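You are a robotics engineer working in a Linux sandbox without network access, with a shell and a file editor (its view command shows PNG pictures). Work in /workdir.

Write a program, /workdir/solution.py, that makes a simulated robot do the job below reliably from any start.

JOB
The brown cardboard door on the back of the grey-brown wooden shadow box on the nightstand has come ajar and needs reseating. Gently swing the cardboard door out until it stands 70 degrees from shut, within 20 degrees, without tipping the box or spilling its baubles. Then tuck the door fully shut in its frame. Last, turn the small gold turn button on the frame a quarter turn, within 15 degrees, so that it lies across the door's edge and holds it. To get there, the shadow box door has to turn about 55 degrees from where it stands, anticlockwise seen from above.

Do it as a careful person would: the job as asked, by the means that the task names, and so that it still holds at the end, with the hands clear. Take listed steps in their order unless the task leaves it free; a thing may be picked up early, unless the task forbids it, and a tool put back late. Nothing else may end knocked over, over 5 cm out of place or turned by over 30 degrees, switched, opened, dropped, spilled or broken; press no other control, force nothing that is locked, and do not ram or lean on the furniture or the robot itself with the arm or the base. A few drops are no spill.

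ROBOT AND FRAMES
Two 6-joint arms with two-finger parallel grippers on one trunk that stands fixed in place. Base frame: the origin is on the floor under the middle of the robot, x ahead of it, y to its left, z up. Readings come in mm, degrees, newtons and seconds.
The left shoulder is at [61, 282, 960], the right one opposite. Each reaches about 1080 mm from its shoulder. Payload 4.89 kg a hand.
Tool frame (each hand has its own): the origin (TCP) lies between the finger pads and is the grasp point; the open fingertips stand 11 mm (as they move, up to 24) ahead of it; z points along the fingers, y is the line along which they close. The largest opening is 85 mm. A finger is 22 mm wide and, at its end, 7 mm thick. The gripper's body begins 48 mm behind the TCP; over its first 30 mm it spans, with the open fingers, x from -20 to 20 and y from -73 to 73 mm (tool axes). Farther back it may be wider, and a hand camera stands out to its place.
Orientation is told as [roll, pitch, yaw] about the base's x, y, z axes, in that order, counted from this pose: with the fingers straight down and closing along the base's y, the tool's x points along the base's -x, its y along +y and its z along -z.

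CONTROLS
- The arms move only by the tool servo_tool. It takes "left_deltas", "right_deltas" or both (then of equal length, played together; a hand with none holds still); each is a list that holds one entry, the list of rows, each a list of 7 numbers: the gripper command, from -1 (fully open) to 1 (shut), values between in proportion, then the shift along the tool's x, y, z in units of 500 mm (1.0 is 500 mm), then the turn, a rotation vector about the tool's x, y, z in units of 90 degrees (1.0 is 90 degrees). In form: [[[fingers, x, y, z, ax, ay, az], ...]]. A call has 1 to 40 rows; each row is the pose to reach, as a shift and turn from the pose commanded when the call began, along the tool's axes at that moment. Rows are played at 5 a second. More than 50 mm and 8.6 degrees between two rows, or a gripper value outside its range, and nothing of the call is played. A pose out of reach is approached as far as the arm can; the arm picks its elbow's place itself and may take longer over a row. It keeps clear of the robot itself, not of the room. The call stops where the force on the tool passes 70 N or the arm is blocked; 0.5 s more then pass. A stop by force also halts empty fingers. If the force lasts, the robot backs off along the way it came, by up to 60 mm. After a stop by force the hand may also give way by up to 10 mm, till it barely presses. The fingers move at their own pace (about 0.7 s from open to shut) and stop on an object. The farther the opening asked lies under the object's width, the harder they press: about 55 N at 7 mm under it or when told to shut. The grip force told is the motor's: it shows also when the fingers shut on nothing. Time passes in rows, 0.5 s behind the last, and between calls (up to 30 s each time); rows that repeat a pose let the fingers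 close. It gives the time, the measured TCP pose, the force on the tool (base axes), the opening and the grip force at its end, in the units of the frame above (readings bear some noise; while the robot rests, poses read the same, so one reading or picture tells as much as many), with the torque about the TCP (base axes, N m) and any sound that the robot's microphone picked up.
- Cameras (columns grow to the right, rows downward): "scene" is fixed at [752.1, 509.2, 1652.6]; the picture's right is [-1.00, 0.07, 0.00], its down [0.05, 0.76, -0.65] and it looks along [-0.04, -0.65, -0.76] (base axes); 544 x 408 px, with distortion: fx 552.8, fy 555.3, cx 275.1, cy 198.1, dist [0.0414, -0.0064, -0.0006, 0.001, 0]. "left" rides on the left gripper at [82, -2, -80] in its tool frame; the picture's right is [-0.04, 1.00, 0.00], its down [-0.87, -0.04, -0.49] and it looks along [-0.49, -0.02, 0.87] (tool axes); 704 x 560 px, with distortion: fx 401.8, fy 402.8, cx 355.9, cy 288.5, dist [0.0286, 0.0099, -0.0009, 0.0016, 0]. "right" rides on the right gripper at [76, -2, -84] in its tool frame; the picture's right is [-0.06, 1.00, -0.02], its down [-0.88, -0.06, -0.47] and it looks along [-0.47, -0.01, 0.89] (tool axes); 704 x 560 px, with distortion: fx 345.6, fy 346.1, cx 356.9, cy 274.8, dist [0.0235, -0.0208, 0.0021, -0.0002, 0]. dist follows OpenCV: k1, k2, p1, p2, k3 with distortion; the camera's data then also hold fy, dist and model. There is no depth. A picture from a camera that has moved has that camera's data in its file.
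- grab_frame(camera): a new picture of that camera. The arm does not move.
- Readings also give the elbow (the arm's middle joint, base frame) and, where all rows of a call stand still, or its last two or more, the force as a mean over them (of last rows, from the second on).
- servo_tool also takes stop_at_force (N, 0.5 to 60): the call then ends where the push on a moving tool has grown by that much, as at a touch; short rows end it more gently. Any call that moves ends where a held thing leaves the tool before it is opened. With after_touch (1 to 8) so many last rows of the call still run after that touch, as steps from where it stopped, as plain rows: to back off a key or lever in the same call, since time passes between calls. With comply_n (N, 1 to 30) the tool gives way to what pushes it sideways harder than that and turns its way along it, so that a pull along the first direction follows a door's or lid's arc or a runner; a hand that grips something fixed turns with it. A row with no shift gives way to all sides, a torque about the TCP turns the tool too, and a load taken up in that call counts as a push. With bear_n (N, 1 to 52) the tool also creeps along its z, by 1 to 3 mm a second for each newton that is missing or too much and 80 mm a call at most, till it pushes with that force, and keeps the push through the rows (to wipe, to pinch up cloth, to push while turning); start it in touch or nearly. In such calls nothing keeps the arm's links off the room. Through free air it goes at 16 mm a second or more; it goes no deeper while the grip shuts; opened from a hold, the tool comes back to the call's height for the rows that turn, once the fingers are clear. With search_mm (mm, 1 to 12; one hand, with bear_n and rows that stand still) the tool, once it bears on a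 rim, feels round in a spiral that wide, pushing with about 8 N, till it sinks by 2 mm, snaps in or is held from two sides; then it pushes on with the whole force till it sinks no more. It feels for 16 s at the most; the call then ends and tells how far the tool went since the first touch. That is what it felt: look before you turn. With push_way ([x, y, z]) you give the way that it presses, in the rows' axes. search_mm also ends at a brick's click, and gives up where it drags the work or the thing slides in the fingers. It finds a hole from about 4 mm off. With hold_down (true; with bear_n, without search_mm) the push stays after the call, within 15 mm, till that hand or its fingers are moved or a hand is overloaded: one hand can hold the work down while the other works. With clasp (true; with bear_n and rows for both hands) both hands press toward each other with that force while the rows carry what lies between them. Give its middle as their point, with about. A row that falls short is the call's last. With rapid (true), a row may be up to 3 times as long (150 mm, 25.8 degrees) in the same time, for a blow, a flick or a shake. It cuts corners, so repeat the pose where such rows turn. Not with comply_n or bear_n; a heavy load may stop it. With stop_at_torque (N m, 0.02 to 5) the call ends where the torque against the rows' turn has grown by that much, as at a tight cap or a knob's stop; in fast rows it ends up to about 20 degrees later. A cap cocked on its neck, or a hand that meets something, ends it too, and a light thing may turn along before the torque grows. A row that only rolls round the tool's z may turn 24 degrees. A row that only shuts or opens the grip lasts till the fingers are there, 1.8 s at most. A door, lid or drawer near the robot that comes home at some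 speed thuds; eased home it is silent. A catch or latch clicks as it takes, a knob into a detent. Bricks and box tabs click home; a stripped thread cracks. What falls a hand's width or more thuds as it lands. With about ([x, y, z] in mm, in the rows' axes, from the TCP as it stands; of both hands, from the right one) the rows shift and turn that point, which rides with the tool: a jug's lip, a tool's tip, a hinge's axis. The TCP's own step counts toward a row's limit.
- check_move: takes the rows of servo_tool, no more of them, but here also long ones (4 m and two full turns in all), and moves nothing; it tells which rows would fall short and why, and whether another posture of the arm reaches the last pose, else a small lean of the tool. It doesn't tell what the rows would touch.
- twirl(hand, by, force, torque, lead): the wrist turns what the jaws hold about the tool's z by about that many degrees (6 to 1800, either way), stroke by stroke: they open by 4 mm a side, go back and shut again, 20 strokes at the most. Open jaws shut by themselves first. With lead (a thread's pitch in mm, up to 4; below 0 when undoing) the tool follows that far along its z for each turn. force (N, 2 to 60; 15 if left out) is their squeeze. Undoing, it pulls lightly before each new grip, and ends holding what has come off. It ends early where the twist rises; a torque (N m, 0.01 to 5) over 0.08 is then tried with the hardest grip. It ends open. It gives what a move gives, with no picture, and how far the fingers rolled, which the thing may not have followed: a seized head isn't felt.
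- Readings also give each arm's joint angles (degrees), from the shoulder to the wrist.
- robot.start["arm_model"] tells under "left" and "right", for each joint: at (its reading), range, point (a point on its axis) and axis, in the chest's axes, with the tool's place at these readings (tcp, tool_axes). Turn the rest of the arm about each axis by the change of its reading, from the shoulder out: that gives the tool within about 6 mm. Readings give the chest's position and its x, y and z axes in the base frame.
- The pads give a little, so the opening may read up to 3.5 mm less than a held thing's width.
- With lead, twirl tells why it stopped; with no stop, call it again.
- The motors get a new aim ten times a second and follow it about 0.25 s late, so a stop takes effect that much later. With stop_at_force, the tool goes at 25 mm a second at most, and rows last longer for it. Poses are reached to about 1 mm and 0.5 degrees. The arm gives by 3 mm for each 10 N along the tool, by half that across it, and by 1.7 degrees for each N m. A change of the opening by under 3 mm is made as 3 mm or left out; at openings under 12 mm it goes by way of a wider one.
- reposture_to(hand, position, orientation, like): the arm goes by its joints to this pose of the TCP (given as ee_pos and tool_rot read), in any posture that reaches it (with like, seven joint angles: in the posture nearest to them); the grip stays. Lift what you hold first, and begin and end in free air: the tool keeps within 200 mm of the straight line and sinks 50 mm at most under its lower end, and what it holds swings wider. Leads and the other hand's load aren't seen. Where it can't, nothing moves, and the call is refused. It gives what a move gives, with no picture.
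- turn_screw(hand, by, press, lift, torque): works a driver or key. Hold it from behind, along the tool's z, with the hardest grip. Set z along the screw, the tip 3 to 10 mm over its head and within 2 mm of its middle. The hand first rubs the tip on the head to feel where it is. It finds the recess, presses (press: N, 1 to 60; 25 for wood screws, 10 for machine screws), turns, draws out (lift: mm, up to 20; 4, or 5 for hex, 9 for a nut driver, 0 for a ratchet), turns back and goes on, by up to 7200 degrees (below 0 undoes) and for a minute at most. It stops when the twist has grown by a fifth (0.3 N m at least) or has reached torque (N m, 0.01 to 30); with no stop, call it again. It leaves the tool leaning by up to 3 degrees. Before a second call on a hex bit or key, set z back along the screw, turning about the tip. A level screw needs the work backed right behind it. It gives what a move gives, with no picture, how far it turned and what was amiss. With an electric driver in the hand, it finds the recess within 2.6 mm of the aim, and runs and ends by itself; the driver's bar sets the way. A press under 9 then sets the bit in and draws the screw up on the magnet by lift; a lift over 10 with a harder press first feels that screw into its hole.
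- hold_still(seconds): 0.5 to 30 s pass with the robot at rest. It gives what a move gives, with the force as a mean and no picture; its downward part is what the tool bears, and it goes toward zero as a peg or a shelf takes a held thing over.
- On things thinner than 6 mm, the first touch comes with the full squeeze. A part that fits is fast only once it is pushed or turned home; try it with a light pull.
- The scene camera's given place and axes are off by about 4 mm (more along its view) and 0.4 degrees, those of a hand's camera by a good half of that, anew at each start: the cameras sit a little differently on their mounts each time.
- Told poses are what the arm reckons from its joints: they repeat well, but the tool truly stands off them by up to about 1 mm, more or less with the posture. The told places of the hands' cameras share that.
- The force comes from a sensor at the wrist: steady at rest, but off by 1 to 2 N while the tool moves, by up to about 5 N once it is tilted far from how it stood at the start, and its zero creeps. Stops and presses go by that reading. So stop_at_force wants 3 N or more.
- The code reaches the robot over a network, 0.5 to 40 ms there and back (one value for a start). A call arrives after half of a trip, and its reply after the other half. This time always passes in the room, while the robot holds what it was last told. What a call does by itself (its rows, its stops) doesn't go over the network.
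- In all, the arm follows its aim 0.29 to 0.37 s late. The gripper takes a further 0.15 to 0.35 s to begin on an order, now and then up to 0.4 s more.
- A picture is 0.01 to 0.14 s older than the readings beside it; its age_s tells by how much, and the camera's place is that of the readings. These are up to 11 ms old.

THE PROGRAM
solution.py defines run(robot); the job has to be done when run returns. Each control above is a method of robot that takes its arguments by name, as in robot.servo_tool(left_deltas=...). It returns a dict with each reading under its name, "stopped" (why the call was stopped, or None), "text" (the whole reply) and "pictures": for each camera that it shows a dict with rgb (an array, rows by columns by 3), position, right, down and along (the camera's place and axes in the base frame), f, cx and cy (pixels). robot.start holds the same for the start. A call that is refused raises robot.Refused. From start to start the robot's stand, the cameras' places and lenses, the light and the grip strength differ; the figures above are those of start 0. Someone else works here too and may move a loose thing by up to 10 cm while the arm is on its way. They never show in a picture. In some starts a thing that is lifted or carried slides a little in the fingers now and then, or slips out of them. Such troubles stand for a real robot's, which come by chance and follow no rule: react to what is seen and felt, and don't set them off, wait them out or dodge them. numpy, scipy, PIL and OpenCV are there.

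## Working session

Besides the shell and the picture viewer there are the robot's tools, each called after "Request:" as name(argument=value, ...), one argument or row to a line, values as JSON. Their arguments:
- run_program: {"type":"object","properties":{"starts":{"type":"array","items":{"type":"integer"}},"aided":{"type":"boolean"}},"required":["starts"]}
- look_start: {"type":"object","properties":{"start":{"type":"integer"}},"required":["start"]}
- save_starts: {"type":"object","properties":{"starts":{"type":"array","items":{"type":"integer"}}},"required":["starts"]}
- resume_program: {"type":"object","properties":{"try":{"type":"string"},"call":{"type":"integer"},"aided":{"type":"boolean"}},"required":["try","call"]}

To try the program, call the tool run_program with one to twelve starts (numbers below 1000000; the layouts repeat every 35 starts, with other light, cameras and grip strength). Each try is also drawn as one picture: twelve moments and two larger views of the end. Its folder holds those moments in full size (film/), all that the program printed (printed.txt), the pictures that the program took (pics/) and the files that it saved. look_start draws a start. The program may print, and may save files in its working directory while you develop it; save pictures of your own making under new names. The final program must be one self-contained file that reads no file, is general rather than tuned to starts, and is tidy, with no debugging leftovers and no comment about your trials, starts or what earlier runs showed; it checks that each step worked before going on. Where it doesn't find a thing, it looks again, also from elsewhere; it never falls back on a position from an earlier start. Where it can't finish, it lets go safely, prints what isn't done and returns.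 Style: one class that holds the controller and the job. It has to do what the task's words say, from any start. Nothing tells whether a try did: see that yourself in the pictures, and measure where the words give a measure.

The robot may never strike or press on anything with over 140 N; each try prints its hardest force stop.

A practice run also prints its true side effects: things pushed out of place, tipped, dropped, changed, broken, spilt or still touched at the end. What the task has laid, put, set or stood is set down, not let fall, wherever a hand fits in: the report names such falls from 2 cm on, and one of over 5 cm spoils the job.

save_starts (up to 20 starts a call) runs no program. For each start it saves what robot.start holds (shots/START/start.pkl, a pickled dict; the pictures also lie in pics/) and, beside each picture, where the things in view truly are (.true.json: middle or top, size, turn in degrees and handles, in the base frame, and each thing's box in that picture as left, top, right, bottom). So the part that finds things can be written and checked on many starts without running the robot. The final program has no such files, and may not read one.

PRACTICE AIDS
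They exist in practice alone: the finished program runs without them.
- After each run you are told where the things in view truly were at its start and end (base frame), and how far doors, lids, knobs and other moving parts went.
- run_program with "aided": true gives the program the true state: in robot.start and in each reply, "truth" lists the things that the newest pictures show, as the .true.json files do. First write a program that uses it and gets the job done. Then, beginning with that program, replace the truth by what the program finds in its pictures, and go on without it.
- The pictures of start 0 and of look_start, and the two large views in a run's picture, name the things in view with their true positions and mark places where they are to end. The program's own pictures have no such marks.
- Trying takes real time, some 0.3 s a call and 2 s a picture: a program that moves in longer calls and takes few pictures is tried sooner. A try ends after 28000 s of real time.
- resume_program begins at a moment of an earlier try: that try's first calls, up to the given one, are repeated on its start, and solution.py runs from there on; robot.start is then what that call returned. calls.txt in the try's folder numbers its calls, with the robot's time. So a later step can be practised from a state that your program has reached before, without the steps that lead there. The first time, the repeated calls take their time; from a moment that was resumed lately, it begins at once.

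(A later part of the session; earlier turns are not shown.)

Request:
run_program(
  starts=[1053,2116,3170,4223,5279,6301,7369,8428,9466,10507,11563,12634],
  aided=false,
)

```text
start 1053: the program ran to its end; ended at 171 s after 61 calls; force stops 0; side effects: none; picture: runs/017_start1053/film.png
truly, at the start (base frame, mm): shadow box door middle [550.0, 442.0, 809.0], turned to 15.0 degrees (shut 0.0, open 120.0); shadow box turn button middle [464.0, 486.0, 860.0], turned to 90.0 degrees (shut 0.0, open 90.0); shadow box middle [562.0, 491.0, 809.0], turned 163.0 degrees; bauble middle [568.0, 490.0, 804.0], turned -100.0 degrees; bauble middle [543.0, 498.0, 771.0], turned -17.0 degrees; bauble middle [522.0, 504.0, 733.0], turned 148.0 degrees; bauble middle [606.0, 478.0, 800.0], turned -40.0 degrees; bauble middle [583.0, 485.0, 768.0], turned -11.0 degrees; bauble middle [564.0, 491.0, 733.0], turned -44.0 degrees; bauble middle [626.0, 472.0, 767.0], turned -91.0 degrees; bauble middle [543.0, 498.0, 698.0], turned 67.0 degrees; bauble middle [604.0, 479.0, 734.0], turned -101.0 degrees; bauble middle [585.0, 485.0, 698.0], turned -118.0 degrees; black jar candle middle [521.0, 699.0, 728.0], turned -42.0 degrees; bauble middle [624.0, 472.0, 698.0], turned 94.0 degrees; striped jar candle middle [626.0, 694.0, 744.0], turned -64.0 degrees
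truly, at the end (base frame, mm): shadow box door middle [552.0, 465.0, 809.0], turned to 0.0 degrees (shut 0.0, open 120.0); shadow box turn button middle [471.0, 485.0, 851.0], turned to 2.5 degrees (shut 0.0, open 90.0); gift bow middle [562.0, 491.0, 964.0], turned 162.0 degrees; shadow box middle [561.0, 491.0, 809.0], turned 162.0 degrees; bauble middle [567.0, 491.0, 804.0], turned -102.0 degrees; bauble middle [498.0, 513.0, 766.0], turned 112.0 degrees; bauble middle [541.0, 499.0, 771.0], turned -18.0 degrees; bauble middle [604.0, 479.0, 800.0], turned -41.0 degrees; glass vase middle [563.0, 831.0, 829.0], turned -56.0 degrees; bauble middle [582.0, 486.0, 768.0], turned -12.0 degrees; bauble middle [520.0, 506.0, 733.0], turned 147.0 degrees; black jar candle middle [521.0, 699.0, 728.0], turned -42.0 degrees; bauble middle [562.0, 492.0, 733.0], turned -45.0 degrees; bauble middle [624.0, 472.0, 767.0], turned -90.0 degrees; striped jar candle middle [626.0, 694.0, 744.0], turned -64.0 degrees; bauble middle [499.0, 512.0, 698.0], turned -17.0 degrees
truly, parts that move: shadow box door turns from 0 (shut) to 120 (open) degrees: 15 at the start, 0 to 70.1 on the way, 0 at the end; shadow box turn button turns from 0 (shut) to 90 (open) degrees: 90 at the start, 2.5 to 90 on the way, 2.5 at the end
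The door was swung out and is shut, and the button lies across its edge.

start 2116: the program ran to its end; ended at 173 s after 61 calls; force stops 0; side effects: none; picture: runs/017_start2116/film.png
truly, at the start (base frame, mm): shadow box door middle [607.0, 396.0, 878.0], turned to 15.0 degrees (shut 0.0, open 120.0); shadow box turn button middle [517.0, 452.0, 936.0], turned to 90.0 degrees (shut 0.0, open 90.0); gift bow middle [627.0, 448.0, 1052.0], turned 158.0 degrees; shadow box middle [626.0, 448.0, 878.0], turned 158.0 degrees; bauble middle [633.0, 447.0, 873.0], turned -105.0 degrees; bauble middle [605.0, 458.0, 836.0], turned -22.0 degrees; bauble middle [673.0, 430.0, 869.0], turned -45.0 degrees; bauble middle [583.0, 467.0, 795.0], turned 143.0 degrees; bauble middle [649.0, 440.0, 833.0], turned -16.0 degrees; black jar candle middle [522.0, 724.0, 791.0], turned -59.0 degrees; striped jar candle middle [624.0, 677.0, 808.0], turned -81.0 degrees; bauble middle [628.0, 449.0, 795.0], turned -49.0 degrees; bauble middle [695.0, 421.0, 832.0], turned -96.0 degrees; glass vase middle [592.0, 857.0, 898.0], turned -73.0 degrees
truly, at the end (base frame, mm): shadow box door middle [614.0, 420.0, 878.0], turned to 0.0 degrees (shut 0.0, open 120.0); shadow box turn button middle [527.0, 450.0, 925.0], turned to 2.3 degrees (shut 0.0, open 90.0); gift bow middle [628.0, 449.0, 1052.0], turned 157.0 degrees; shadow box middle [627.0, 449.0, 878.0], turned 157.0 degrees; bauble middle [633.0, 448.0, 873.0], turned -107.0 degrees
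truly, parts that move: shadow box door turns from 0 (shut) to 120 (open) degrees: 15 at the start, 0 to 69.9 on the way, 0 at the end; shadow box turn button turns from 0 (shut) to 90 (open) degrees: 90 at the start, 2.3 to 90 on the way, 2.3 at the end; top nightstand drawer slides from 0 (shut) to 302 (open) mm: 0 at the start, 0 to 0 on the way, 0 at the end
The door was swung out and is shut, and the button lies across its edge.

start 3170: the program ran to its end; ended at 171 s after 61 calls; force stops 0; side effects: none; picture: runs/017_start3170/film.png
truly, at the start (base frame, mm): shadow box door middle [559.0, 115.0, 929.0], turned to 15.0 degrees (shut 0.0, open 120.0); shadow box turn button middle [493.0, 204.0, 988.0], turned to 90.0 degrees (shut 0.0, open 90.0); gift bow middle [598.0, 158.0, 1109.0], turned 136.0 degrees; shadow box middle [597.0, 159.0, 929.0], turned 136.0 degrees; bauble middle [603.0, 155.0, 924.0], turned -127.0 degrees; bauble middle [580.0, 176.0, 885.0], turned -44.0 degrees; black jar candle middle [523.0, 390.0, 837.0], turned -47.0 degrees; glass vase middle [573.0, 540.0, 944.0], turned -61.0 degrees; bauble middle [562.0, 193.0, 842.0], turned 122.0 degrees; striped jar candle middle [640.0, 370.0, 855.0], turned -69.0 degrees; bauble middle [635.0, 123.0, 919.0], turned -67.0 degrees; bauble middle [616.0, 142.0, 882.0], turned -38.0 degrees; bauble middle [543.0, 211.0, 802.0], turned -42.0 degrees; bauble middle [599.0, 158.0, 842.0], turned -71.0 degrees; bauble middle [581.0, 176.0, 802.0], turned 41.0 degrees; bauble middle [653.0, 106.0, 881.0], turned -118.0 degrees
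truly, at the end (base frame, mm): shadow box door middle [575.0, 137.0, 929.0], turned to 0.0 degrees (shut 0.0, open 120.0); shadow box turn button middle [501.0, 199.0, 978.0], turned to 2.3 degrees (shut 0.0, open 90.0); gift bow middle [598.0, 159.0, 1109.0], turned 136.0 degrees; shadow box middle [597.0, 160.0, 929.0], turned 136.0 degrees; bauble middle [603.0, 156.0, 923.0], turned -128.0 degrees; bauble middle [580.0, 178.0, 885.0], turned -44.0 degrees; bauble middle [635.0, 125.0, 918.0], turned -67.0 degrees; glass vase middle [573.0, 540.0, 944.0], turned -61.0 degrees
truly, parts that move: shadow box door turns from 0 (shut) to 120 (open) degrees: 15 at the start, 0 to 69.9 on the way, 0 at the end; shadow box turn button turns from 0 (shut) to 90 (open) degrees: 90 at the start, 2.3 to 90 on the way, 2.3 at the end; top nightstand drawer slides from 0 (shut) to 313 (open) mm: 0 at the start, 0 to 0 on the way, 0 at the end
The door was swung out and is shut, and the button lies across its edge.

start 4223: the program ran to its end; ended at 168 s after 61 calls; force stops 0; side effects: none; picture: runs/017_start4223/film.png
truly, at the start (base frame, mm): shadow box door middle [555.0, 123.0, 905.0], turned to 15.0 degrees (shut 0.0, open 120.0); shadow box turn button middle [549.0, 231.0, 964.0], turned to 90.0 degrees (shut 0.0, open 90.0); pine cone middle [588.0, 557.0, 977.0], turned -99.0 degrees; pine cone middle [606.0, 524.0, 926.0], turned -93.0 degrees; gift bow middle [610.0, 137.0, 1080.0], turned 103.0 degrees; glass vase middle [592.0, 529.0, 916.0], turned -98.0 degrees; pine cone middle [586.0, 496.0, 870.0], turned -87.0 degrees; shadow box middle [609.0, 138.0, 905.0], turned 103.0 degrees; black jar candle middle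 [474.0, 450.0, 814.0], turned -84.0 degrees; striped jar candle middle [546.0, 371.0, 831.0], turned -106.0 degrees; bauble middle [627.0, 65.0, 859.0], turned -151.0 degrees; wood slice middle [545.0, 448.0, 756.0], turned -98.0 degrees; bauble middle [627.0, 67.0, 782.0], turned 35.0 degrees
truly, at the end (base frame, mm): shadow box door middle [578.0, 131.0, 905.0], turned to 0.0 degrees (shut 0.0, open 120.0); shadow box turn button middle [551.0, 220.0, 953.0], turned to 2.4 degrees (shut 0.0, open 90.0); gift bow middle [609.0, 137.0, 1080.0], turned 103.0 degrees; glass vase middle [592.0, 529.0, 916.0], turned -98.0 degrees; shadow box middle [609.0, 138.0, 905.0], turned 103.0 degrees
truly, parts that move: shadow box door turns from 0 (shut) to 120 (open) degrees: 15 at the start, 0 to 69.8 on the way, 0 at the end; shadow box turn button turns from 0 (shut) to 90 (open) degrees: 90 at the start, 2.4 to 90 on the way, 2.4 at the end; top nightstand drawer slides from 0 (shut) to 306 (open) mm: 0 at the start, 0 to 0 on the way, 0 at the end; middle nightstand drawer slides from 0 (shut) to 306 (open) mm: 0 at the start, 0 to 0 on the way, 0 at the end
The door was swung out and is shut, and the button lies across its edge.

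start 5279: the program ran to its end; ended at 171 s after 61 calls; force stops 0; side effects: none; picture: runs/017_start5279/film.png
truly, at the start (base frame, mm): shadow box door middle [704.0, -11.0, 817.0], turned to 15.0 degrees (shut 0.0, open 120.0); shadow box turn button middle [739.0, 80.0, 870.0], turned to 90.0 degrees (shut 0.0, open 90.0); gift bow middle [754.0, -19.0, 975.0], turned 79.0 degrees; shadow box middle [754.0, -18.0, 817.0], turned 79.0 degrees; black jar candle middle [809.0, 250.0, 736.0], turned -100.0 degrees; glass vase middle [931.0, 289.0, 833.0], turned -114.0 degrees; striped jar candle middle [852.0, 164.0, 752.0], turned -122.0 degrees; bauble middle [768.0, 48.0, 774.0], turned 28.0 degrees
truly, at the end (base frame, mm): shadow box door middle [727.0, -12.0, 817.0], turned to 0.0 degrees (shut 0.0, open 120.0); shadow box turn button middle [738.0, 71.0, 860.0], turned to 2.5 degrees (shut 0.0, open 90.0); gift bow middle [755.0, -19.0, 975.0], turned 79.0 degrees
truly, parts that move: shadow box door turns from 0 (shut) to 120 (open) degrees: 15 at the start, 0 to 69.9 on the way, 0 at the end; shadow box turn button turns from 0 (shut) to 90 (open) degrees: 90 at the start, 2.5 to 90 on the way, 2.5 at the end; top nightstand drawer slides from 0 (shut) to 277 (open) mm: 0 at the start, 0 to 0 on the way, 0 at the end; middle nightstand drawer slides from 0 (shut) to 277 (open) mm: 0 at the start, 0 to 0 on the way, 0 at the end
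The door was swung out and is shut, and the button lies across its edge.

start 6301: the program ran to its end; ended at 167 s after 61 calls; force stops 0; side effects: none; picture: runs/017_start6301/film.png
truly, at the start (base frame, mm): shadow box door middle [780.0, 98.0, 823.0], turned to 15.0 degrees (shut 0.0, open 120.0); shadow box turn button middle [862.0, 151.0, 876.0], turned to 90.0 degrees (shut 0.0, open 90.0); gift bow middle [815.0, 62.0, 982.0], turned 42.0 degrees; bauble middle [812.0, 57.0, 818.0], turned 140.0 degrees; shadow box middle [816.0, 62.0, 823.0], turned 42.0 degrees
truly, at the end (base frame, mm): shadow box door middle [796.0, 83.0, 823.0], turned to 0.0 degrees (shut 0.0, open 120.0); shadow box turn button middle [855.0, 144.0, 866.0], turned to 2.5 degrees (shut 0.0, open 90.0); gift bow middle [815.0, 61.0, 982.0], turned 42.0 degrees
truly, parts that move: shadow box door turns from 0 (shut) to 120 (open) degrees: 15 at the start, 0 to 69.7 on the way, 0 at the end; shadow box turn button turns from 0 (shut) to 90 (open) degrees: 90 at the start, 2.5 to 90 on the way, 2.5 at the end; top nightstand drawer slides from 0 (shut) to 277 (open) mm: 0 at the start, 0 to 0 on the way, 0 at the end
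The door was swung out and is shut, and the button lies across its edge.

start 7369: the program ran to its end; ended at 172 s after 61 calls; force stops 0; side effects: none; picture: runs/017_start7369/film.png
truly, at the start (base frame, mm): shadow box door middle [829.0, -152.0, 912.0], turned to 15.0 degrees (shut 0.0, open 120.0); shadow box turn button middle [810.0, -44.0, 971.0], turned to 90.0 degrees (shut 0.0, open 90.0); gift bow middle [882.0, -131.0, 1090.0], turned 110.0 degrees
truly, at the end (base frame, mm): shadow box door middle [852.0, -140.0, 912.0], turned to 0.0 degrees (shut 0.0, open 120.0); shadow box turn button middle [814.0, -53.0, 961.0], turned to 2.4 degrees (shut 0.0, open 90.0); gift bow middle [883.0, -131.0, 1090.0], turned 110.0 degrees
truly, parts that move: shadow box door turns from 0 (shut) to 120 (open) degrees: 15 at the start, 0 to 69.8 on the way, 0 at the end; shadow box turn button turns from 0 (shut) to 90 (open) degrees: 90 at the start, 2.4 to 90 on the way, 2.4 at the end; top nightstand drawer slides from 0 (shut) to 309 (open) mm: 0 at the start, 0 to 0 on the way, 0 at the end
The door was swung out and is shut, and the button lies across its edge.

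start 8428: the program ran to its end; ended at 168 s after 61 calls; force stops 0; side effects: none; picture: runs/017_start8428/film.png
truly, at the start (base frame, mm): shadow box door middle [798.0, 3.0, 893.0], turned to 15.0 degrees (shut 0.0, open 120.0); shadow box turn button middle [792.0, 111.0, 951.0], turned to 90.0 degrees (shut 0.0, open 90.0); gift bow middle [852.0, 17.0, 1068.0], turned 103.0 degrees
truly, at the end (base frame, mm): shadow box door middle [822.0, 11.0, 893.0], turned to 0.0 degrees (shut 0.0, open 120.0); shadow box turn button middle [796.0, 101.0, 941.0], turned to 2.5 degrees (shut 0.0, open 90.0)
truly, parts that move: shadow box door turns from 0 (shut) to 120 (open) degrees: 15 at the start, 0 to 69.8 on the way, 0 at the end; shadow box turn button turns from 0 (shut) to 90 (open) degrees: 90 at the start, 2.5 to 90 on the way, 2.5 at the end; top nightstand drawer slides from 0 (shut) to 306 (open) mm: 0 at the start, 0 to 0 on the way, 0 at the end
The door was swung out and is shut, and the button lies across its edge.

start 9466: the program ran to its end; ended at 174 s after 61 calls; force stops 0; side effects: none; picture: runs/017_start9466/film.png
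truly, at the start (base frame, mm): shadow box door middle [607.0, 396.0, 878.0], turned to 15.0 degrees (shut 0.0, open 120.0); shadow box turn button middle [517.0, 453.0, 936.0], turned to 90.0 degrees (shut 0.0, open 90.0); shadow box middle [626.0, 448.0, 878.0], turned 158.0 degrees; bauble middle [633.0, 447.0, 873.0], turned -105.0 degrees; bauble middle [673.0, 430.0, 869.0], turned -45.0 degrees; black jar candle middle [522.0, 724.0, 791.0], turned -59.0 degrees; bauble middle [628.0, 449.0, 795.0], turned -49.0 degrees; striped jar candle middle [624.0, 677.0, 808.0], turned -81.0 degrees; bauble middle [695.0, 421.0, 832.0], turned -96.0 degrees; bauble middle [671.0, 431.0, 796.0], turned -107.0 degrees; bauble middle [650.0, 440.0, 756.0], turned -123.0 degrees; glass vase middle [592.0, 857.0, 898.0], turned -73.0 degrees; wood slice middle [588.0, 754.0, 732.0], turned -73.0 degrees; bauble middle [694.0, 422.0, 756.0], turned 90.0 degrees
truly, at the end (base frame, mm): shadow box door middle [614.0, 420.0, 878.0], turned to 0.0 degrees (shut 0.0, open 120.0); shadow box turn button middle [527.0, 450.0, 925.0], turned to 2.0 degrees (shut 0.0, open 90.0); gift bow middle [627.0, 449.0, 1052.0], turned 157.0 degrees; shadow box middle [626.0, 449.0, 878.0], turned 157.0 degrees; bauble middle [632.0, 448.0, 873.0], turned -107.0 degrees
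truly, parts that move: shadow box door turns from 0 (shut) to 120 (open) degrees: 15 at the start, 0 to 69.9 on the way, 0 at the end; shadow box turn button turns from 0 (shut) to 90 (open) degrees: 90 at the start, 2 to 90 on the way, 2 at the end
The door was swung out and is shut, and the button lies across its edge.

start 10507: the program ran to its end; ended at 171 s after 61 calls; force stops 0; side effects: none; picture: runs/017_start10507/film.png
truly, at the start (base frame, mm): shadow box door middle [805.0, -105.0, 906.0], turned to 15.0 degrees (shut 0.0, open 120.0); shadow box turn button middle [869.0, -15.0, 965.0], turned to 90.0 degrees (shut 0.0, open 90.0); gift bow middle [858.0, -128.0, 1084.0], turned 64.0 degrees; bauble middle [836.0, -174.0, 896.0], turned -139.0 degrees; bauble middle [856.0, -134.0, 900.0], turned 161.0 degrees
truly, at the end (base frame, mm): shadow box door middle [830.0, -113.0, 906.0], turned to 0.0 degrees (shut 0.0, open 120.0); shadow box turn button middle [866.0, -25.0, 954.0], turned to 2.5 degrees (shut 0.0, open 90.0)
truly, parts that move: shadow box door turns from 0 (shut) to 120 (open) degrees: 15 at the start, 0 to 69.9 on the way, 0 at the end; shadow box turn button turns from 0 (shut) to 90 (open) degrees: 90 at the start, 2.5 to 90 on the way, 2.5 at the end
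The door was swung out and is shut, and the button lies across its edge.

start 11563: the program ran to its end; ended at 172 s after 61 calls; force stops 0; side effects: none; picture: runs/017_start11563/film.png
truly, at the start (base frame, mm): shadow box door middle [933.0, -21.0, 878.0], turned to 15.0 degrees (shut 0.0, open 120.0); shadow box turn button middle [908.0, 82.0, 935.0], turned to 90.0 degrees (shut 0.0, open 90.0)
truly, at the end (base frame, mm): shadow box door middle [955.0, -9.0, 878.0], turned to 0.0 degrees (shut 0.0, open 120.0); shadow box turn button middle [914.0, 73.0, 925.0], turned to 2.3 degrees (shut 0.0, open 90.0)
truly, parts that move: shadow box door turns from 0 (shut) to 120 (open) degrees: 15 at the start, 0 to 69.7 on the way, 0 at the end; shadow box turn button turns from 0 (shut) to 90 (open) degrees: 90 at the start, 2.3 to 90 on the way, 2.3 at the end; top nightstand drawer slides from 0 (shut) to 299 (open) mm: 0 at the start, 0 to 0 on the way, 0 at the end
The door was swung out and is shut, and the button lies across its edge.

start 12634: the program ran to its end; ended at 168 s after 61 calls; force stops 0; side effects: none; picture: runs/017_start12634/film.png
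truly, at the start (base frame, mm): shadow box door middle [738.0, -60.0, 787.0], turned to 15.0 degrees (shut 0.0, open 120.0); shadow box turn button middle [733.0, 35.0, 838.0], turned to 90.0 degrees (shut 0.0, open 90.0); gift bow middle [786.0, -47.0, 941.0], turned 103.0 degrees; bauble middle [797.0, -90.0, 778.0], turned -100.0 degrees; bauble middle [788.0, -52.0, 782.0], turned -160.0 degrees; shadow box middle [786.0, -47.0, 787.0], turned 103.0 degrees; bauble middle [792.0, -67.0, 747.0], turned -71.0 degrees; pine cone middle [876.0, 300.0, 851.0], turned -59.0 degrees; bauble middle [796.0, -88.0, 714.0], turned -161.0 degrees; bauble middle [782.0, -26.0, 750.0], turned -77.0 degrees; bauble middle [787.0, -48.0, 713.0], turned -104.0 degrees; pine cone middle [907.0, 289.0, 806.0], turned -53.0 degrees; bauble middle [772.0, 17.0, 744.0], turned 52.0 degrees; bauble middle [792.0, -69.0, 678.0], turned -178.0 degrees; glass vase middle [895.0, 284.0, 797.0], turned -59.0 degrees; bauble middle [777.0, -6.0, 713.0], turned 88.0 degrees
truly, at the end (base frame, mm): shadow box door middle [759.0, -53.0, 787.0], turned to 0.0 degrees (shut 0.0, open 120.0); shadow box turn button middle [736.0, 26.0, 829.0], turned to 2.6 degrees (shut 0.0, open 90.0); gift bow middle [786.0, -48.0, 941.0], turned 103.0 degrees; shadow box middle [786.0, -47.0, 787.0], turned 103.0 degrees; pine cone middle [876.0, 300.0, 851.0], turned -59.0 degrees
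truly, parts that move: shadow box door turns from 0 (shut) to 120 (open) degrees: 15 at the start, 0 to 69.9 on the way, 0 at the end; shadow box turn button turns from 0 (shut) to 90 (open) degrees: 90 at the start, 2.6 to 90 on the way, 2.6 at the end; top nightstand drawer slides from 0 (shut) to 268 (open) mm: 0 at the start, 0 to 0 on the way, 0 at the end
The door was swung out and is shut, and the button lies across its edge.
```

View /workdir/runs/017_start5279/film.png

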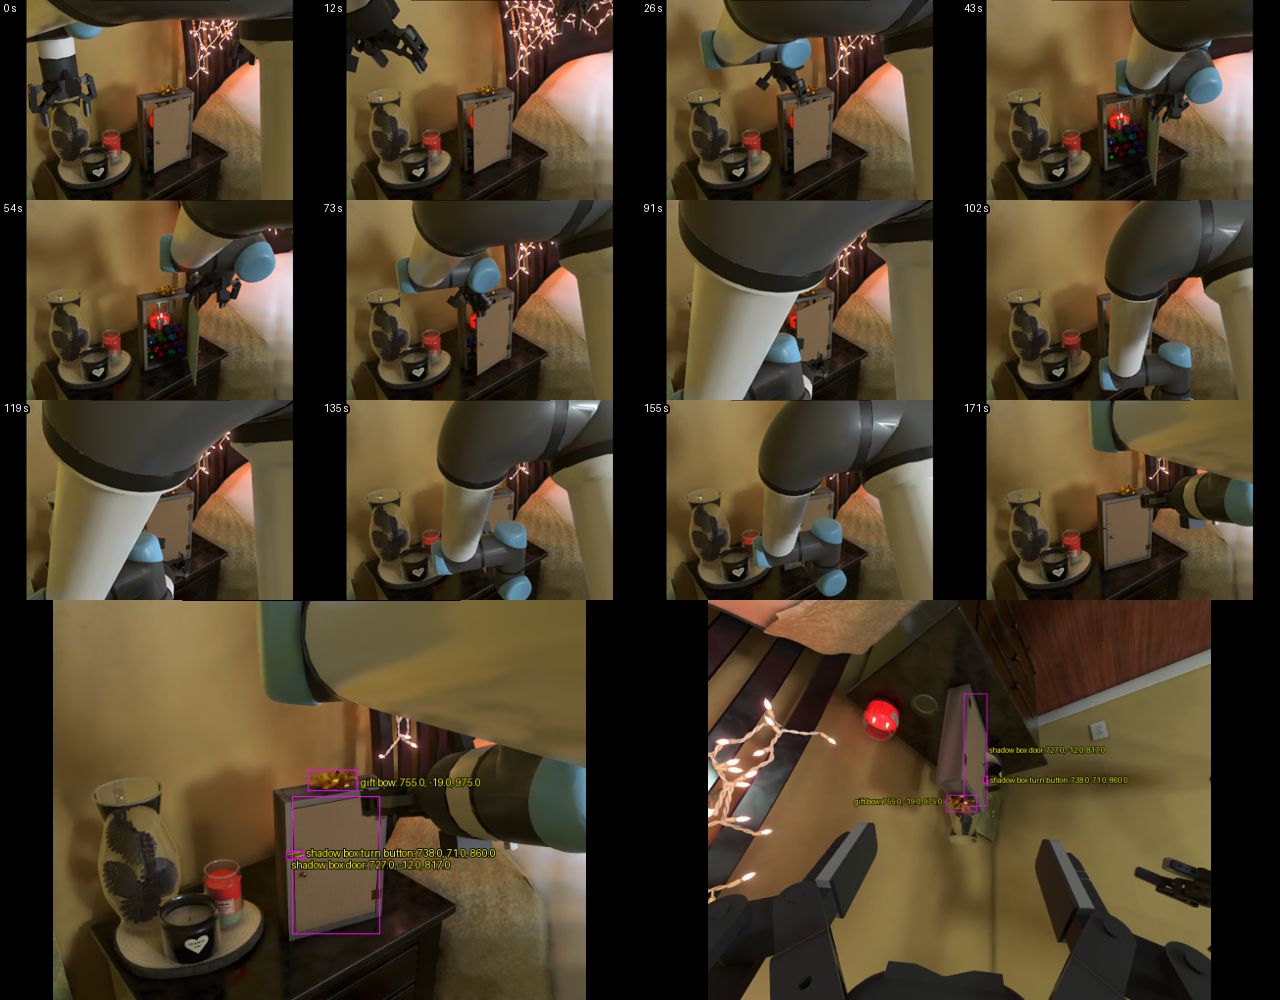

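Request:
run_program(
  starts=[35002,70011,105012,140017,175022,210006,245009,280015,315018,350024,385030,420027],
  aided=false,
)

```text
start 35002: the program ran to its end; ended at 179 s after 61 calls; force stops 0; side effects: none; picture: runs/018_start35002/film.png
truly, at the start (base frame, mm): shadow box door middle [966.0, 12.0, 877.0], turned to 15.0 degrees (shut 0.0, open 120.0); shadow box turn button middle [934.0, 111.0, 933.0], turned to 90.0 degrees (shut 0.0, open 90.0)
truly, at the end (base frame, mm): shadow box door middle [986.0, 26.0, 877.0], turned to 0.0 degrees (shut 0.0, open 120.0); shadow box turn button middle [940.0, 103.0, 923.0], turned to 2.5 degrees (shut 0.0, open 90.0)
truly, parts that move: shadow box door turns from 0 (shut) to 120 (open) degrees: 15 at the start, 0 to 69.5 on the way, 0 at the end; shadow box turn button turns from 0 (shut) to 90 (open) degrees: 90 at the start, 2.5 to 90 on the way, 2.5 at the end; top nightstand drawer slides from 0 (shut) to 299 (open) mm: 0 at the start, 0 to 0 on the way, 0 at the end
The door was swung out and is shut, and the button lies across its edge.

start 70011: the program ran to its end; ended at 177 s after 61 calls; force stops 0; side effects: none; picture: runs/018_start70011/film.png
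truly, at the start (base frame, mm): shadow box door middle [907.0, -130.0, 904.0], turned to 15.0 degrees (shut 0.0, open 120.0); shadow box turn button middle [992.0, -61.0, 962.0], turned to 90.0 degrees (shut 0.0, open 90.0); gift bow middle [950.0, -166.0, 1080.0], turned 49.0 degrees; shadow box middle [951.0, -165.0, 904.0], turned 49.0 degrees
truly, at the end (base frame, mm): shadow box door middle [928.0, -145.0, 904.0], turned to 0.0 degrees (shut 0.0, open 120.0); shadow box turn button middle [986.0, -71.0, 952.0], turned to 2.4 degrees (shut 0.0, open 90.0)
truly, parts that move: shadow box door turns from 0 (shut) to 120 (open) degrees: 15 at the start, 0 to 69.5 on the way, 0 at the end; shadow box turn button turns from 0 (shut) to 90 (open) degrees: 90 at the start, 2.4 to 90 on the way, 2.4 at the end; top nightstand drawer slides from 0 (shut) to 308 (open) mm: 0 at the start, 0 to 0 on the way, 0 at the end; middle nightstand drawer slides from 0 (shut) to 308 (open) mm: 0 at the start, 0 to 0 on the way, 0 at the end
The door was swung out and is shut, and the button lies across its edge.

start 105012: the program ran to its end; ended at 177 s after 61 calls; force stops 0; side effects: none; picture: runs/018_start105012/film.png
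truly, at the start (base frame, mm): shadow box door middle [881.0, -53.0, 900.0], turned to 15.0 degrees (shut 0.0, open 120.0); shadow box turn button middle [957.0, 23.0, 958.0], turned to 90.0 degrees (shut 0.0, open 90.0); gift bow middle [928.0, -84.0, 1073.0], turned 55.0 degrees
truly, at the end (base frame, mm): shadow box door middle [904.0, -65.0, 900.0], turned to 0.0 degrees (shut 0.0, open 120.0); shadow box turn button middle [953.0, 14.0, 947.0], turned to 2.3 degrees (shut 0.0, open 90.0)
truly, parts that move: shadow box door turns from 0 (shut) to 120 (open) degrees: 15 at the start, 0 to 69.9 on the way, 0 at the end; shadow box turn button turns from 0 (shut) to 90 (open) degrees: 90 at the start, 2.3 to 90 on the way, 2.3 at the end; top nightstand drawer slides from 0 (shut) to 304 (open) mm: 0 at the start, 0 to 0 on the way, 0 at the end
The door was swung out and is shut, and the button lies across its edge.

start 140017: the program ran to its end; ended at 177 s after 61 calls; force stops 0; side effects: none; picture: runs/018_start140017/film.png
truly, at the start (base frame, mm): shadow box door middle [585.0, 100.0, 892.0], turned to 15.0 degrees (shut 0.0, open 120.0); shadow box turn button middle [550.0, 200.0, 950.0], turned to 90.0 degrees (shut 0.0, open 90.0); pine cone middle [541.0, 553.0, 984.0], turned -57.0 degrees; pine cone middle [580.0, 539.0, 929.0], turned -52.0 degrees; glass vase middle [565.0, 534.0, 918.0], turned -58.0 degrees; pine cone middle [583.0, 502.0, 868.0], turned -47.0 degrees; gift bow middle [633.0, 128.0, 1065.0], turned 119.0 degrees; striped jar candle middle [635.0, 370.0, 821.0], turned -66.0 degrees; black jar candle middle [516.0, 383.0, 804.0], turned -44.0 degrees; wood slice middle [581.0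, 433.0, 745.0], turned -58.0 degrees; bauble middle [657.0, 86.0, 883.0], turned -84.0 degrees; bauble middle [636.0, 123.0, 887.0], turned -144.0 degrees; shadow box middle [632.0, 129.0, 892.0], turned 119.0 degrees; bauble middle [597.0, 193.0, 844.0], turned 68.0 degrees; bauble middle [669.0, 65.0, 846.0], turned -135.0 degrees; bauble middle [645.0, 108.0, 847.0], turned -55.0 degrees
truly, at the end (base frame, mm): shadow box door middle [605.0, 115.0, 892.0], turned to 0.1 degrees (shut 0.0, open 120.0); shadow box turn button middle [556.0, 193.0, 939.0], turned to 2.5 degrees (shut 0.0, open 90.0); pine cone middle [541.0, 553.0, 984.0], turned -57.0 degrees; gift bow middle [633.0, 129.0, 1065.0], turned 118.0 degrees; pine cone middle [580.0, 539.0, 929.0], turned -52.0 degrees; glass vase middle [565.0, 534.0, 918.0], turned -58.0 degrees; shadow box middle [632.0, 130.0, 892.0], turned 118.0 degrees; striped jar candle middle [635.0, 370.0, 821.0], turned -66.0 degrees; black jar candle middle [516.0, 383.0, 804.0], turned -44.0 degrees
truly, parts that move: shadow box door turns from 0 (shut) to 120 (open) degrees: 15 at the start, 0 to 70 on the way, 0.1 at the end; shadow box turn button turns from 0 (shut) to 90 (open) degrees: 90 at the start, 2.5 to 90 on the way, 2.5 at the end
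The door was swung out and is shut, and the button lies across its edge.

start 175022: the program ran to its end; ended at 180 s after 61 calls; force stops 0; side effects: none; picture: runs/018_start175022/film.png
truly, at the start (base frame, mm): shadow box door middle [595.0, -18.0, 829.0], turned to 15.0 degrees (shut 0.0, open 120.0); shadow box turn button middle [563.0, 76.0, 883.0], turned to 90.0 degrees (shut 0.0, open 90.0); gift bow middle [640.0, 8.0, 990.0], turned 118.0 degrees; glass vase middle [818.0, 301.0, 851.0], turned -91.0 degrees; black jar candle middle [719.0, 214.0, 748.0], turned -77.0 degrees; bauble middle [662.0, -32.0, 820.0], turned -84.0 degrees; bauble middle [673.0, -51.0, 787.0], turned -135.0 degrees; shadow box middle [639.0, 9.0, 829.0], turned 118.0 degrees; bauble middle [643.0, 4.0, 825.0], turned -145.0 degrees; bauble middle [630.0, 28.0, 791.0], turned -61.0 degrees; bauble middle [651.0, -11.0, 788.0], turned -56.0 degrees; striped jar candle middle [795.0, 151.0, 763.0], turned -99.0 degrees; bauble middle [619.0, 47.0, 752.0], turned 104.0 degrees; bauble middle [661.0, -30.0, 753.0], turned -146.0 degrees; wood slice middle [785.0, 221.0, 693.0], turned -91.0 degrees
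truly, at the end (base frame, mm): shadow box door middle [614.0, -4.0, 829.0], turned to 0.0 degrees (shut 0.0, open 120.0); shadow box turn button middle [569.0, 69.0, 873.0], turned to 2.5 degrees (shut 0.0, open 90.0); gift bow middle [640.0, 8.0, 990.0], turned 118.0 degrees; shadow box middle [640.0, 9.0, 829.0], turned 118.0 degrees
truly, parts that move: shadow box door turns from 0 (shut) to 120 (open) degrees: 15 at the start, 0 to 69.6 on the way, 0 at the end; shadow box turn button turns from 0 (shut) to 90 (open) degrees: 90 at the start, 2.5 to 90 on the way, 2.5 at the end; top nightstand drawer slides from 0 (shut) to 279 (open) mm: 0 at the start, 0 to 0 on the way, 0 at the end
The door was swung out and is shut, and the button lies across its edge.

start 210006: the program ran to its end; ended at 182 s after 61 calls; force stops 0; side effects: none; picture: runs/018_start210006/film.png
truly, at the start (base frame, mm): shadow box door middle [597.0, 105.0, 913.0], turned to 15.0 degrees (shut 0.0, open 120.0); shadow box turn button middle [518.0, 179.0, 972.0], turned to 90.0 degrees (shut 0.0, open 90.0); gift bow middle [627.0, 153.0, 1089.0], turned 147.0 degrees; pine cone middle [480.0, 489.0, 982.0], turned -13.0 degrees; pine cone middle [513.0, 505.0, 932.0], turned -7.0 degrees; shadow box middle [626.0, 154.0, 913.0], turned 147.0 degrees; glass vase middle [508.0, 492.0, 921.0], turned -12.0 degrees; bauble middle [632.0, 151.0, 908.0], turned -116.0 degrees; bauble middle [564.0, 196.0, 865.0], turned 96.0 degrees; bauble middle [607.0, 167.0, 871.0], turned -33.0 degrees; bauble middle [669.0, 127.0, 904.0], turned -56.0 degrees; black jar candle middle [582.0, 362.0, 823.0], turned 2.0 degrees; bauble middle [647.0, 141.0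, 868.0], turned -27.0 degrees; striped jar candle middle [671.0, 432.0, 840.0], turned -20.0 degrees; bauble middle [565.0, 195.0, 789.0], turned -32.0 degrees; wood slice middle [590.0, 437.0, 763.0], turned -12.0 degrees
truly, at the end (base frame, mm): shadow box door middle [609.0, 128.0, 913.0], turned to 0.0 degrees (shut 0.0, open 120.0); shadow box turn button middle [527.0, 174.0, 962.0], turned to 2.6 degrees (shut 0.0, open 90.0); gift bow middle [627.0, 154.0, 1089.0], turned 147.0 degrees; glass vase middle [508.0, 492.0, 921.0], turned -12.0 degrees; shadow box middle [626.0, 154.0, 913.0], turned 146.0 degrees; bauble middle [632.0, 151.0, 908.0], turned -117.0 degrees
truly, parts that move: shadow box door turns from 0 (shut) to 120 (open) degrees: 15 at the start, 0 to 69.7 on the way, 0 at the end; shadow box turn button turns from 0 (shut) to 90 (open) degrees: 90 at the start, 2.6 to 90 on the way, 2.6 at the end
The door was swung out and is shut, and the button lies across its edge.

start 245009: the program ran to its end; ended at 179 s after 61 calls; force stops 0; side effects: none; picture: runs/018_start245009/film.png
truly, at the start (base frame, mm): shadow box door middle [752.0, -75.0, 883.0], turned to 15.0 degrees (shut 0.0, open 120.0); shadow box turn button middle [824.0, 5.0, 940.0], turned to 90.0 degrees (shut 0.0, open 90.0); gift bow middle [800.0, -103.0, 1056.0], turned 58.0 degrees; bauble middle [774.0, -145.0, 873.0], turned -145.0 degrees; bauble middle [762.0, -165.0, 837.0], turned 164.0 degrees; bauble middle [798.0, -108.0, 878.0], turned 155.0 degrees; shadow box middle [800.0, -102.0, 883.0], turned 58.0 degrees; bauble middle [788.0, -123.0, 838.0], turned -116.0 degrees
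truly, at the end (base frame, mm): shadow box door middle [774.0, -85.0, 883.0], turned to 0.0 degrees (shut 0.0, open 120.0); shadow box turn button middle [818.0, -4.0, 930.0], turned to 2.7 degrees (shut 0.0, open 90.0)
truly, parts that move: shadow box door turns from 0 (shut) to 120 (open) degrees: 15 at the start, 0 to 69.7 on the way, 0 at the end; shadow box turn button turns from 0 (shut) to 90 (open) degrees: 90 at the start, 2.7 to 90 on the way, 2.7 at the end
The door was swung out and is shut, and the button lies across its edge.

start 280015: the program ran to its end; ended at 197 s after 68 calls; force stops 0; side effects: none; picture: runs/018_start280015/film.png
truly, at the start (base frame, mm): shadow box door middle [773.0, 51.0, 819.0], turned to 15.0 degrees (shut 0.0, open 120.0); shadow box turn button middle [752.0, 148.0, 872.0], turned to 90.0 degrees (shut 0.0, open 90.0); gift bow middle [820.0, 72.0, 978.0], turned 112.0 degrees; bauble middle [838.0, 30.0, 810.0], turned -90.0 degrees; bauble middle [823.0, 67.0, 815.0], turned -151.0 degrees; shadow box middle [820.0, 73.0, 819.0], turned 112.0 degrees; bauble middle [846.0, 10.0, 777.0], turned -142.0 degrees; bauble middle [829.0, 52.0, 778.0], turned -62.0 degrees; bauble middle [812.0, 93.0, 781.0], turned -68.0 degrees; bauble middle [837.0, 32.0, 743.0], turned -152.0 degrees; bauble middle [821.0, 72.0, 742.0], turned -95.0 degrees; bauble middle [804.0, 113.0, 742.0], turned 98.0 degrees; bauble middle [846.0, 11.0, 707.0], turned 45.0 degrees; bauble middle [829.0, 51.0, 707.0], turned -169.0 degrees; bauble middle [813.0, 93.0, 707.0], turned 17.0 degrees
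truly, at the end (base frame, mm): shadow box door middle [794.0, 63.0, 819.0], turned to 0.1 degrees (shut 0.0, open 120.0); shadow box turn button middle [757.0, 140.0, 863.0], turned to 2.6 degrees (shut 0.0, open 90.0)
truly, parts that move: shadow box door turns from 0 (shut) to 120 (open) degrees: 15 at the start, 0 to 70.3 on the way, 0.1 at the end; shadow box turn button turns from 0 (shut) to 90 (open) degrees: 90 at the start, 2.6 to 90 on the way, 2.6 at the end; top nightstand drawer slides from 0 (shut) to 278 (open) mm: 0 at the start, 0 to 0 on the way, 0 at the end
The door was swung out and is shut, and the button lies across its edge.

start 315018: the program ran to its end; ended at 176 s after 61 calls; force stops 0; side effects: none; picture: runs/018_start315018/film.png
truly, at the start (base frame, mm): shadow box door middle [699.0, -35.0, 822.0], turned to 15.0 degrees (shut 0.0, open 120.0); shadow box turn button middle [685.0, 64.0, 876.0], turned to 90.0 degrees (shut 0.0, open 90.0); gift bow middle [748.0, -17.0, 984.0], turned 108.0 degrees; bauble middle [728.0, 49.0, 777.0], turned 57.0 degrees; shadow box middle [748.0, -17.0, 822.0], turned 108.0 degrees; bauble middle [751.0, -22.0, 817.0], turned -155.0 degrees; bauble middle [742.0, 4.0, 783.0], turned -72.0 degrees; bauble middle [763.0, -61.0, 813.0], turned -95.0 degrees; glass vase middle [882.0, 313.0, 825.0], turned -70.0 degrees; black jar candle middle [816.0, 188.0, 737.0], turned -56.0 degrees; bauble middle [735.0, 26.0, 744.0], turned 93.0 degrees; bauble middle [728.0, 48.0, 708.0], turned -71.0 degrees; bauble middle [770.0, -82.0, 779.0], turned -146.0 degrees; bauble middle [756.0, -38.0, 780.0], turned -66.0 degrees; bauble middle [749.0, -18.0, 744.0],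 turned -99.0 degrees; bauble middle [743.0, 4.0, 708.0], turned 12.0 degrees
truly, at the end (base frame, mm): shadow box door middle [722.0, -25.0, 822.0], turned to 0.0 degrees (shut 0.0, open 120.0); shadow box turn button middle [691.0, 55.0, 866.0], turned to 2.1 degrees (shut 0.0, open 90.0); gift bow middle [750.0, -18.0, 984.0], turned 107.0 degrees
truly, parts that move: shadow box door turns from 0 (shut) to 120 (open) degrees: 15 at the start, 0 to 70 on the way, 0 at the end; shadow box turn button turns from 0 (shut) to 90 (open) degrees: 90 at the start, 2.1 to 90 on the way, 2.1 at the end
The door was swung out and is shut, and the button lies across its edge.

start 350024: the program ran to its end; ended at 177 s after 61 calls; force stops 0; side effects: none; picture: runs/018_start350024/film.png
truly, at the start (base frame, mm): shadow box door middle [745.0, 70.0, 883.0], turned to 15.0 degrees (shut 0.0, open 120.0); shadow box turn button middle [819.0, 148.0, 941.0], turned to 90.0 degrees (shut 0.0, open 90.0); gift bow middle [793.0, 41.0, 1056.0], turned 56.0 degrees; bauble middle [766.0, -1.0, 874.0], turned -146.0 degrees; bauble middle [753.0, -21.0, 837.0], turned 162.0 degrees; bauble middle [790.0, 35.0, 878.0], turned 153.0 degrees; shadow box middle [793.0, 41.0, 883.0], turned 56.0 degrees; bauble middle [780.0, 20.0, 838.0], turned -118.0 degrees; bauble middle [767.0, 0.0, 800.0], turned 152.0 degrees; bauble middle [807.0, 60.0, 842.0], turned -123.0 degrees
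truly, at the end (base frame, mm): shadow box door middle [768.0, 58.0, 883.0], turned to 0.0 degrees (shut 0.0, open 120.0); shadow box turn button middle [815.0, 138.0, 931.0], turned to 2.6 degrees (shut 0.0, open 90.0); gift bow middle [793.0, 40.0, 1056.0], turned 56.0 degrees
truly, parts that move: shadow box door turns from 0 (shut) to 120 (open) degrees: 15 at the start, 0 to 70 on the way, 0 at the end; shadow box turn button turns from 0 (shut) to 90 (open) degrees: 90 at the start, 2.6 to 90 on the way, 2.6 at the end
The door was swung out and is shut, and the button lies across its edge.

start 385030: the program ran to its end; ended at 176 s after 61 calls; force stops 0; side effects: none; picture: runs/018_start385030/film.png
truly, at the start (base frame, mm): shadow box door middle [740.0, -54.0, 888.0], turned to 15.0 degrees (shut 0.0, open 120.0); shadow box turn button middle [797.0, 35.0, 944.0], turned to 90.0 degrees (shut 0.0, open 90.0); gift bow middle [792.0, -73.0, 1058.0], turned 67.0 degrees; bauble middle [774.0, -118.0, 878.0], turned -135.0 degrees; bauble middle [790.0, -79.0, 883.0], turned 164.0 degrees; shadow box middle [792.0, -73.0, 888.0], turned 67.0 degrees; bauble middle [802.0, -52.0, 847.0], turned -113.0 degrees; bauble middle [792.0, -74.0, 805.0], turned -140.0 degrees; bauble middle [821.0, -6.0, 840.0], turned 17.0 degrees; bauble middle [811.0, -30.0, 805.0], turned 53.0 degrees; bauble middle [801.0, -52.0, 767.0], turned -28.0 degrees
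truly, at the end (base frame, mm): shadow box door middle [765.0, -61.0, 888.0], turned to 0.0 degrees (shut 0.0, open 120.0); shadow box turn button middle [795.0, 25.0, 934.0], turned to 2.4 degrees (shut 0.0, open 90.0)
truly, parts that move: shadow box door turns from 0 (shut) to 120 (open) degrees: 15 at the start, 0 to 69.9 on the way, 0 at the end; shadow box turn button turns from 0 (shut) to 90 (open) degrees: 90 at the start, 2.4 to 90 on the way, 2.4 at the end; top nightstand drawer slides from 0 (shut) to 301 (open) mm: 0 at the start, 0 to 0 on the way, 0 at the end
The door was swung out and is shut, and the button lies across its edge.

start 420027: the program ran to its end; ended at 177 s after 61 calls; force stops 0; side effects: none; picture: runs/018_start420027/film.png
truly, at the start (base frame, mm): shadow box door middle [582.0, -32.0, 828.0], turned to 15.0 degrees (shut 0.0, open 120.0); shadow box turn button middle [611.0, 63.0, 881.0], turned to 90.0 degrees (shut 0.0, open 90.0); gift bow middle [633.0, -37.0, 987.0], turned 83.0 degrees; shadow box middle [633.0, -36.0, 828.0], turned 83.0 degrees; bauble middle [625.0, -104.0, 785.0], turned -171.0 degrees; bauble middle [631.0, -58.0, 786.0], turned -91.0 degrees; bauble middle [637.0, -15.0, 789.0], turned -97.0 degrees; bauble middle [628.0, -80.0, 751.0], turned 178.0 degrees; bauble middle [634.0, -37.0, 750.0], turned -124.0 degrees; bauble middle [643.0, 32.0, 783.0], turned 32.0 degrees; black jar candle middle [759.0, 160.0, 745.0], turned -86.0 degrees; glass vase middle [878.0, 236.0, 830.0], turned -100.0 degrees; bauble middle [640.0, 7.0, 750.0], turned 68.0 degrees; bauble middle [626.0, -102.0, 714.0], turned 14.0 degrees; bauble middle [631.0, -59.0, 714.0],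 turned 162.0 degrees; bauble middle [637.0, -15.0, 714.0], turned -13.0 degrees
truly, at the end (base frame, mm): shadow box door middle [605.0, -31.0, 828.0], turned to 0.1 degrees (shut 0.0, open 120.0); shadow box turn button middle [611.0, 54.0, 871.0], turned to 2.3 degrees (shut 0.0, open 90.0); gift bow middle [634.0, -37.0, 987.0], turned 82.0 degrees; shadow box middle [634.0, -35.0, 828.0], turned 82.0 degrees
truly, parts that move: shadow box door turns from 0 (shut) to 120 (open) degrees: 15 at the start, 0 to 69.5 on the way, 0.1 at the end; shadow box turn button turns from 0 (shut) to 90 (open) degrees: 90 at the start, 2.3 to 90 on the way, 2.3 at the end; top nightstand drawer slides from 0 (shut) to 281 (open) mm: 0 at the start, 0 to 0 on the way, 0 at the end; middle nightstand drawer slides from 0 (shut) to 281 (open) mm: 0 at the start, 0 to 0 on the way, 0 at the end
The door was swung out and is shut, and the button lies across its edge.
```

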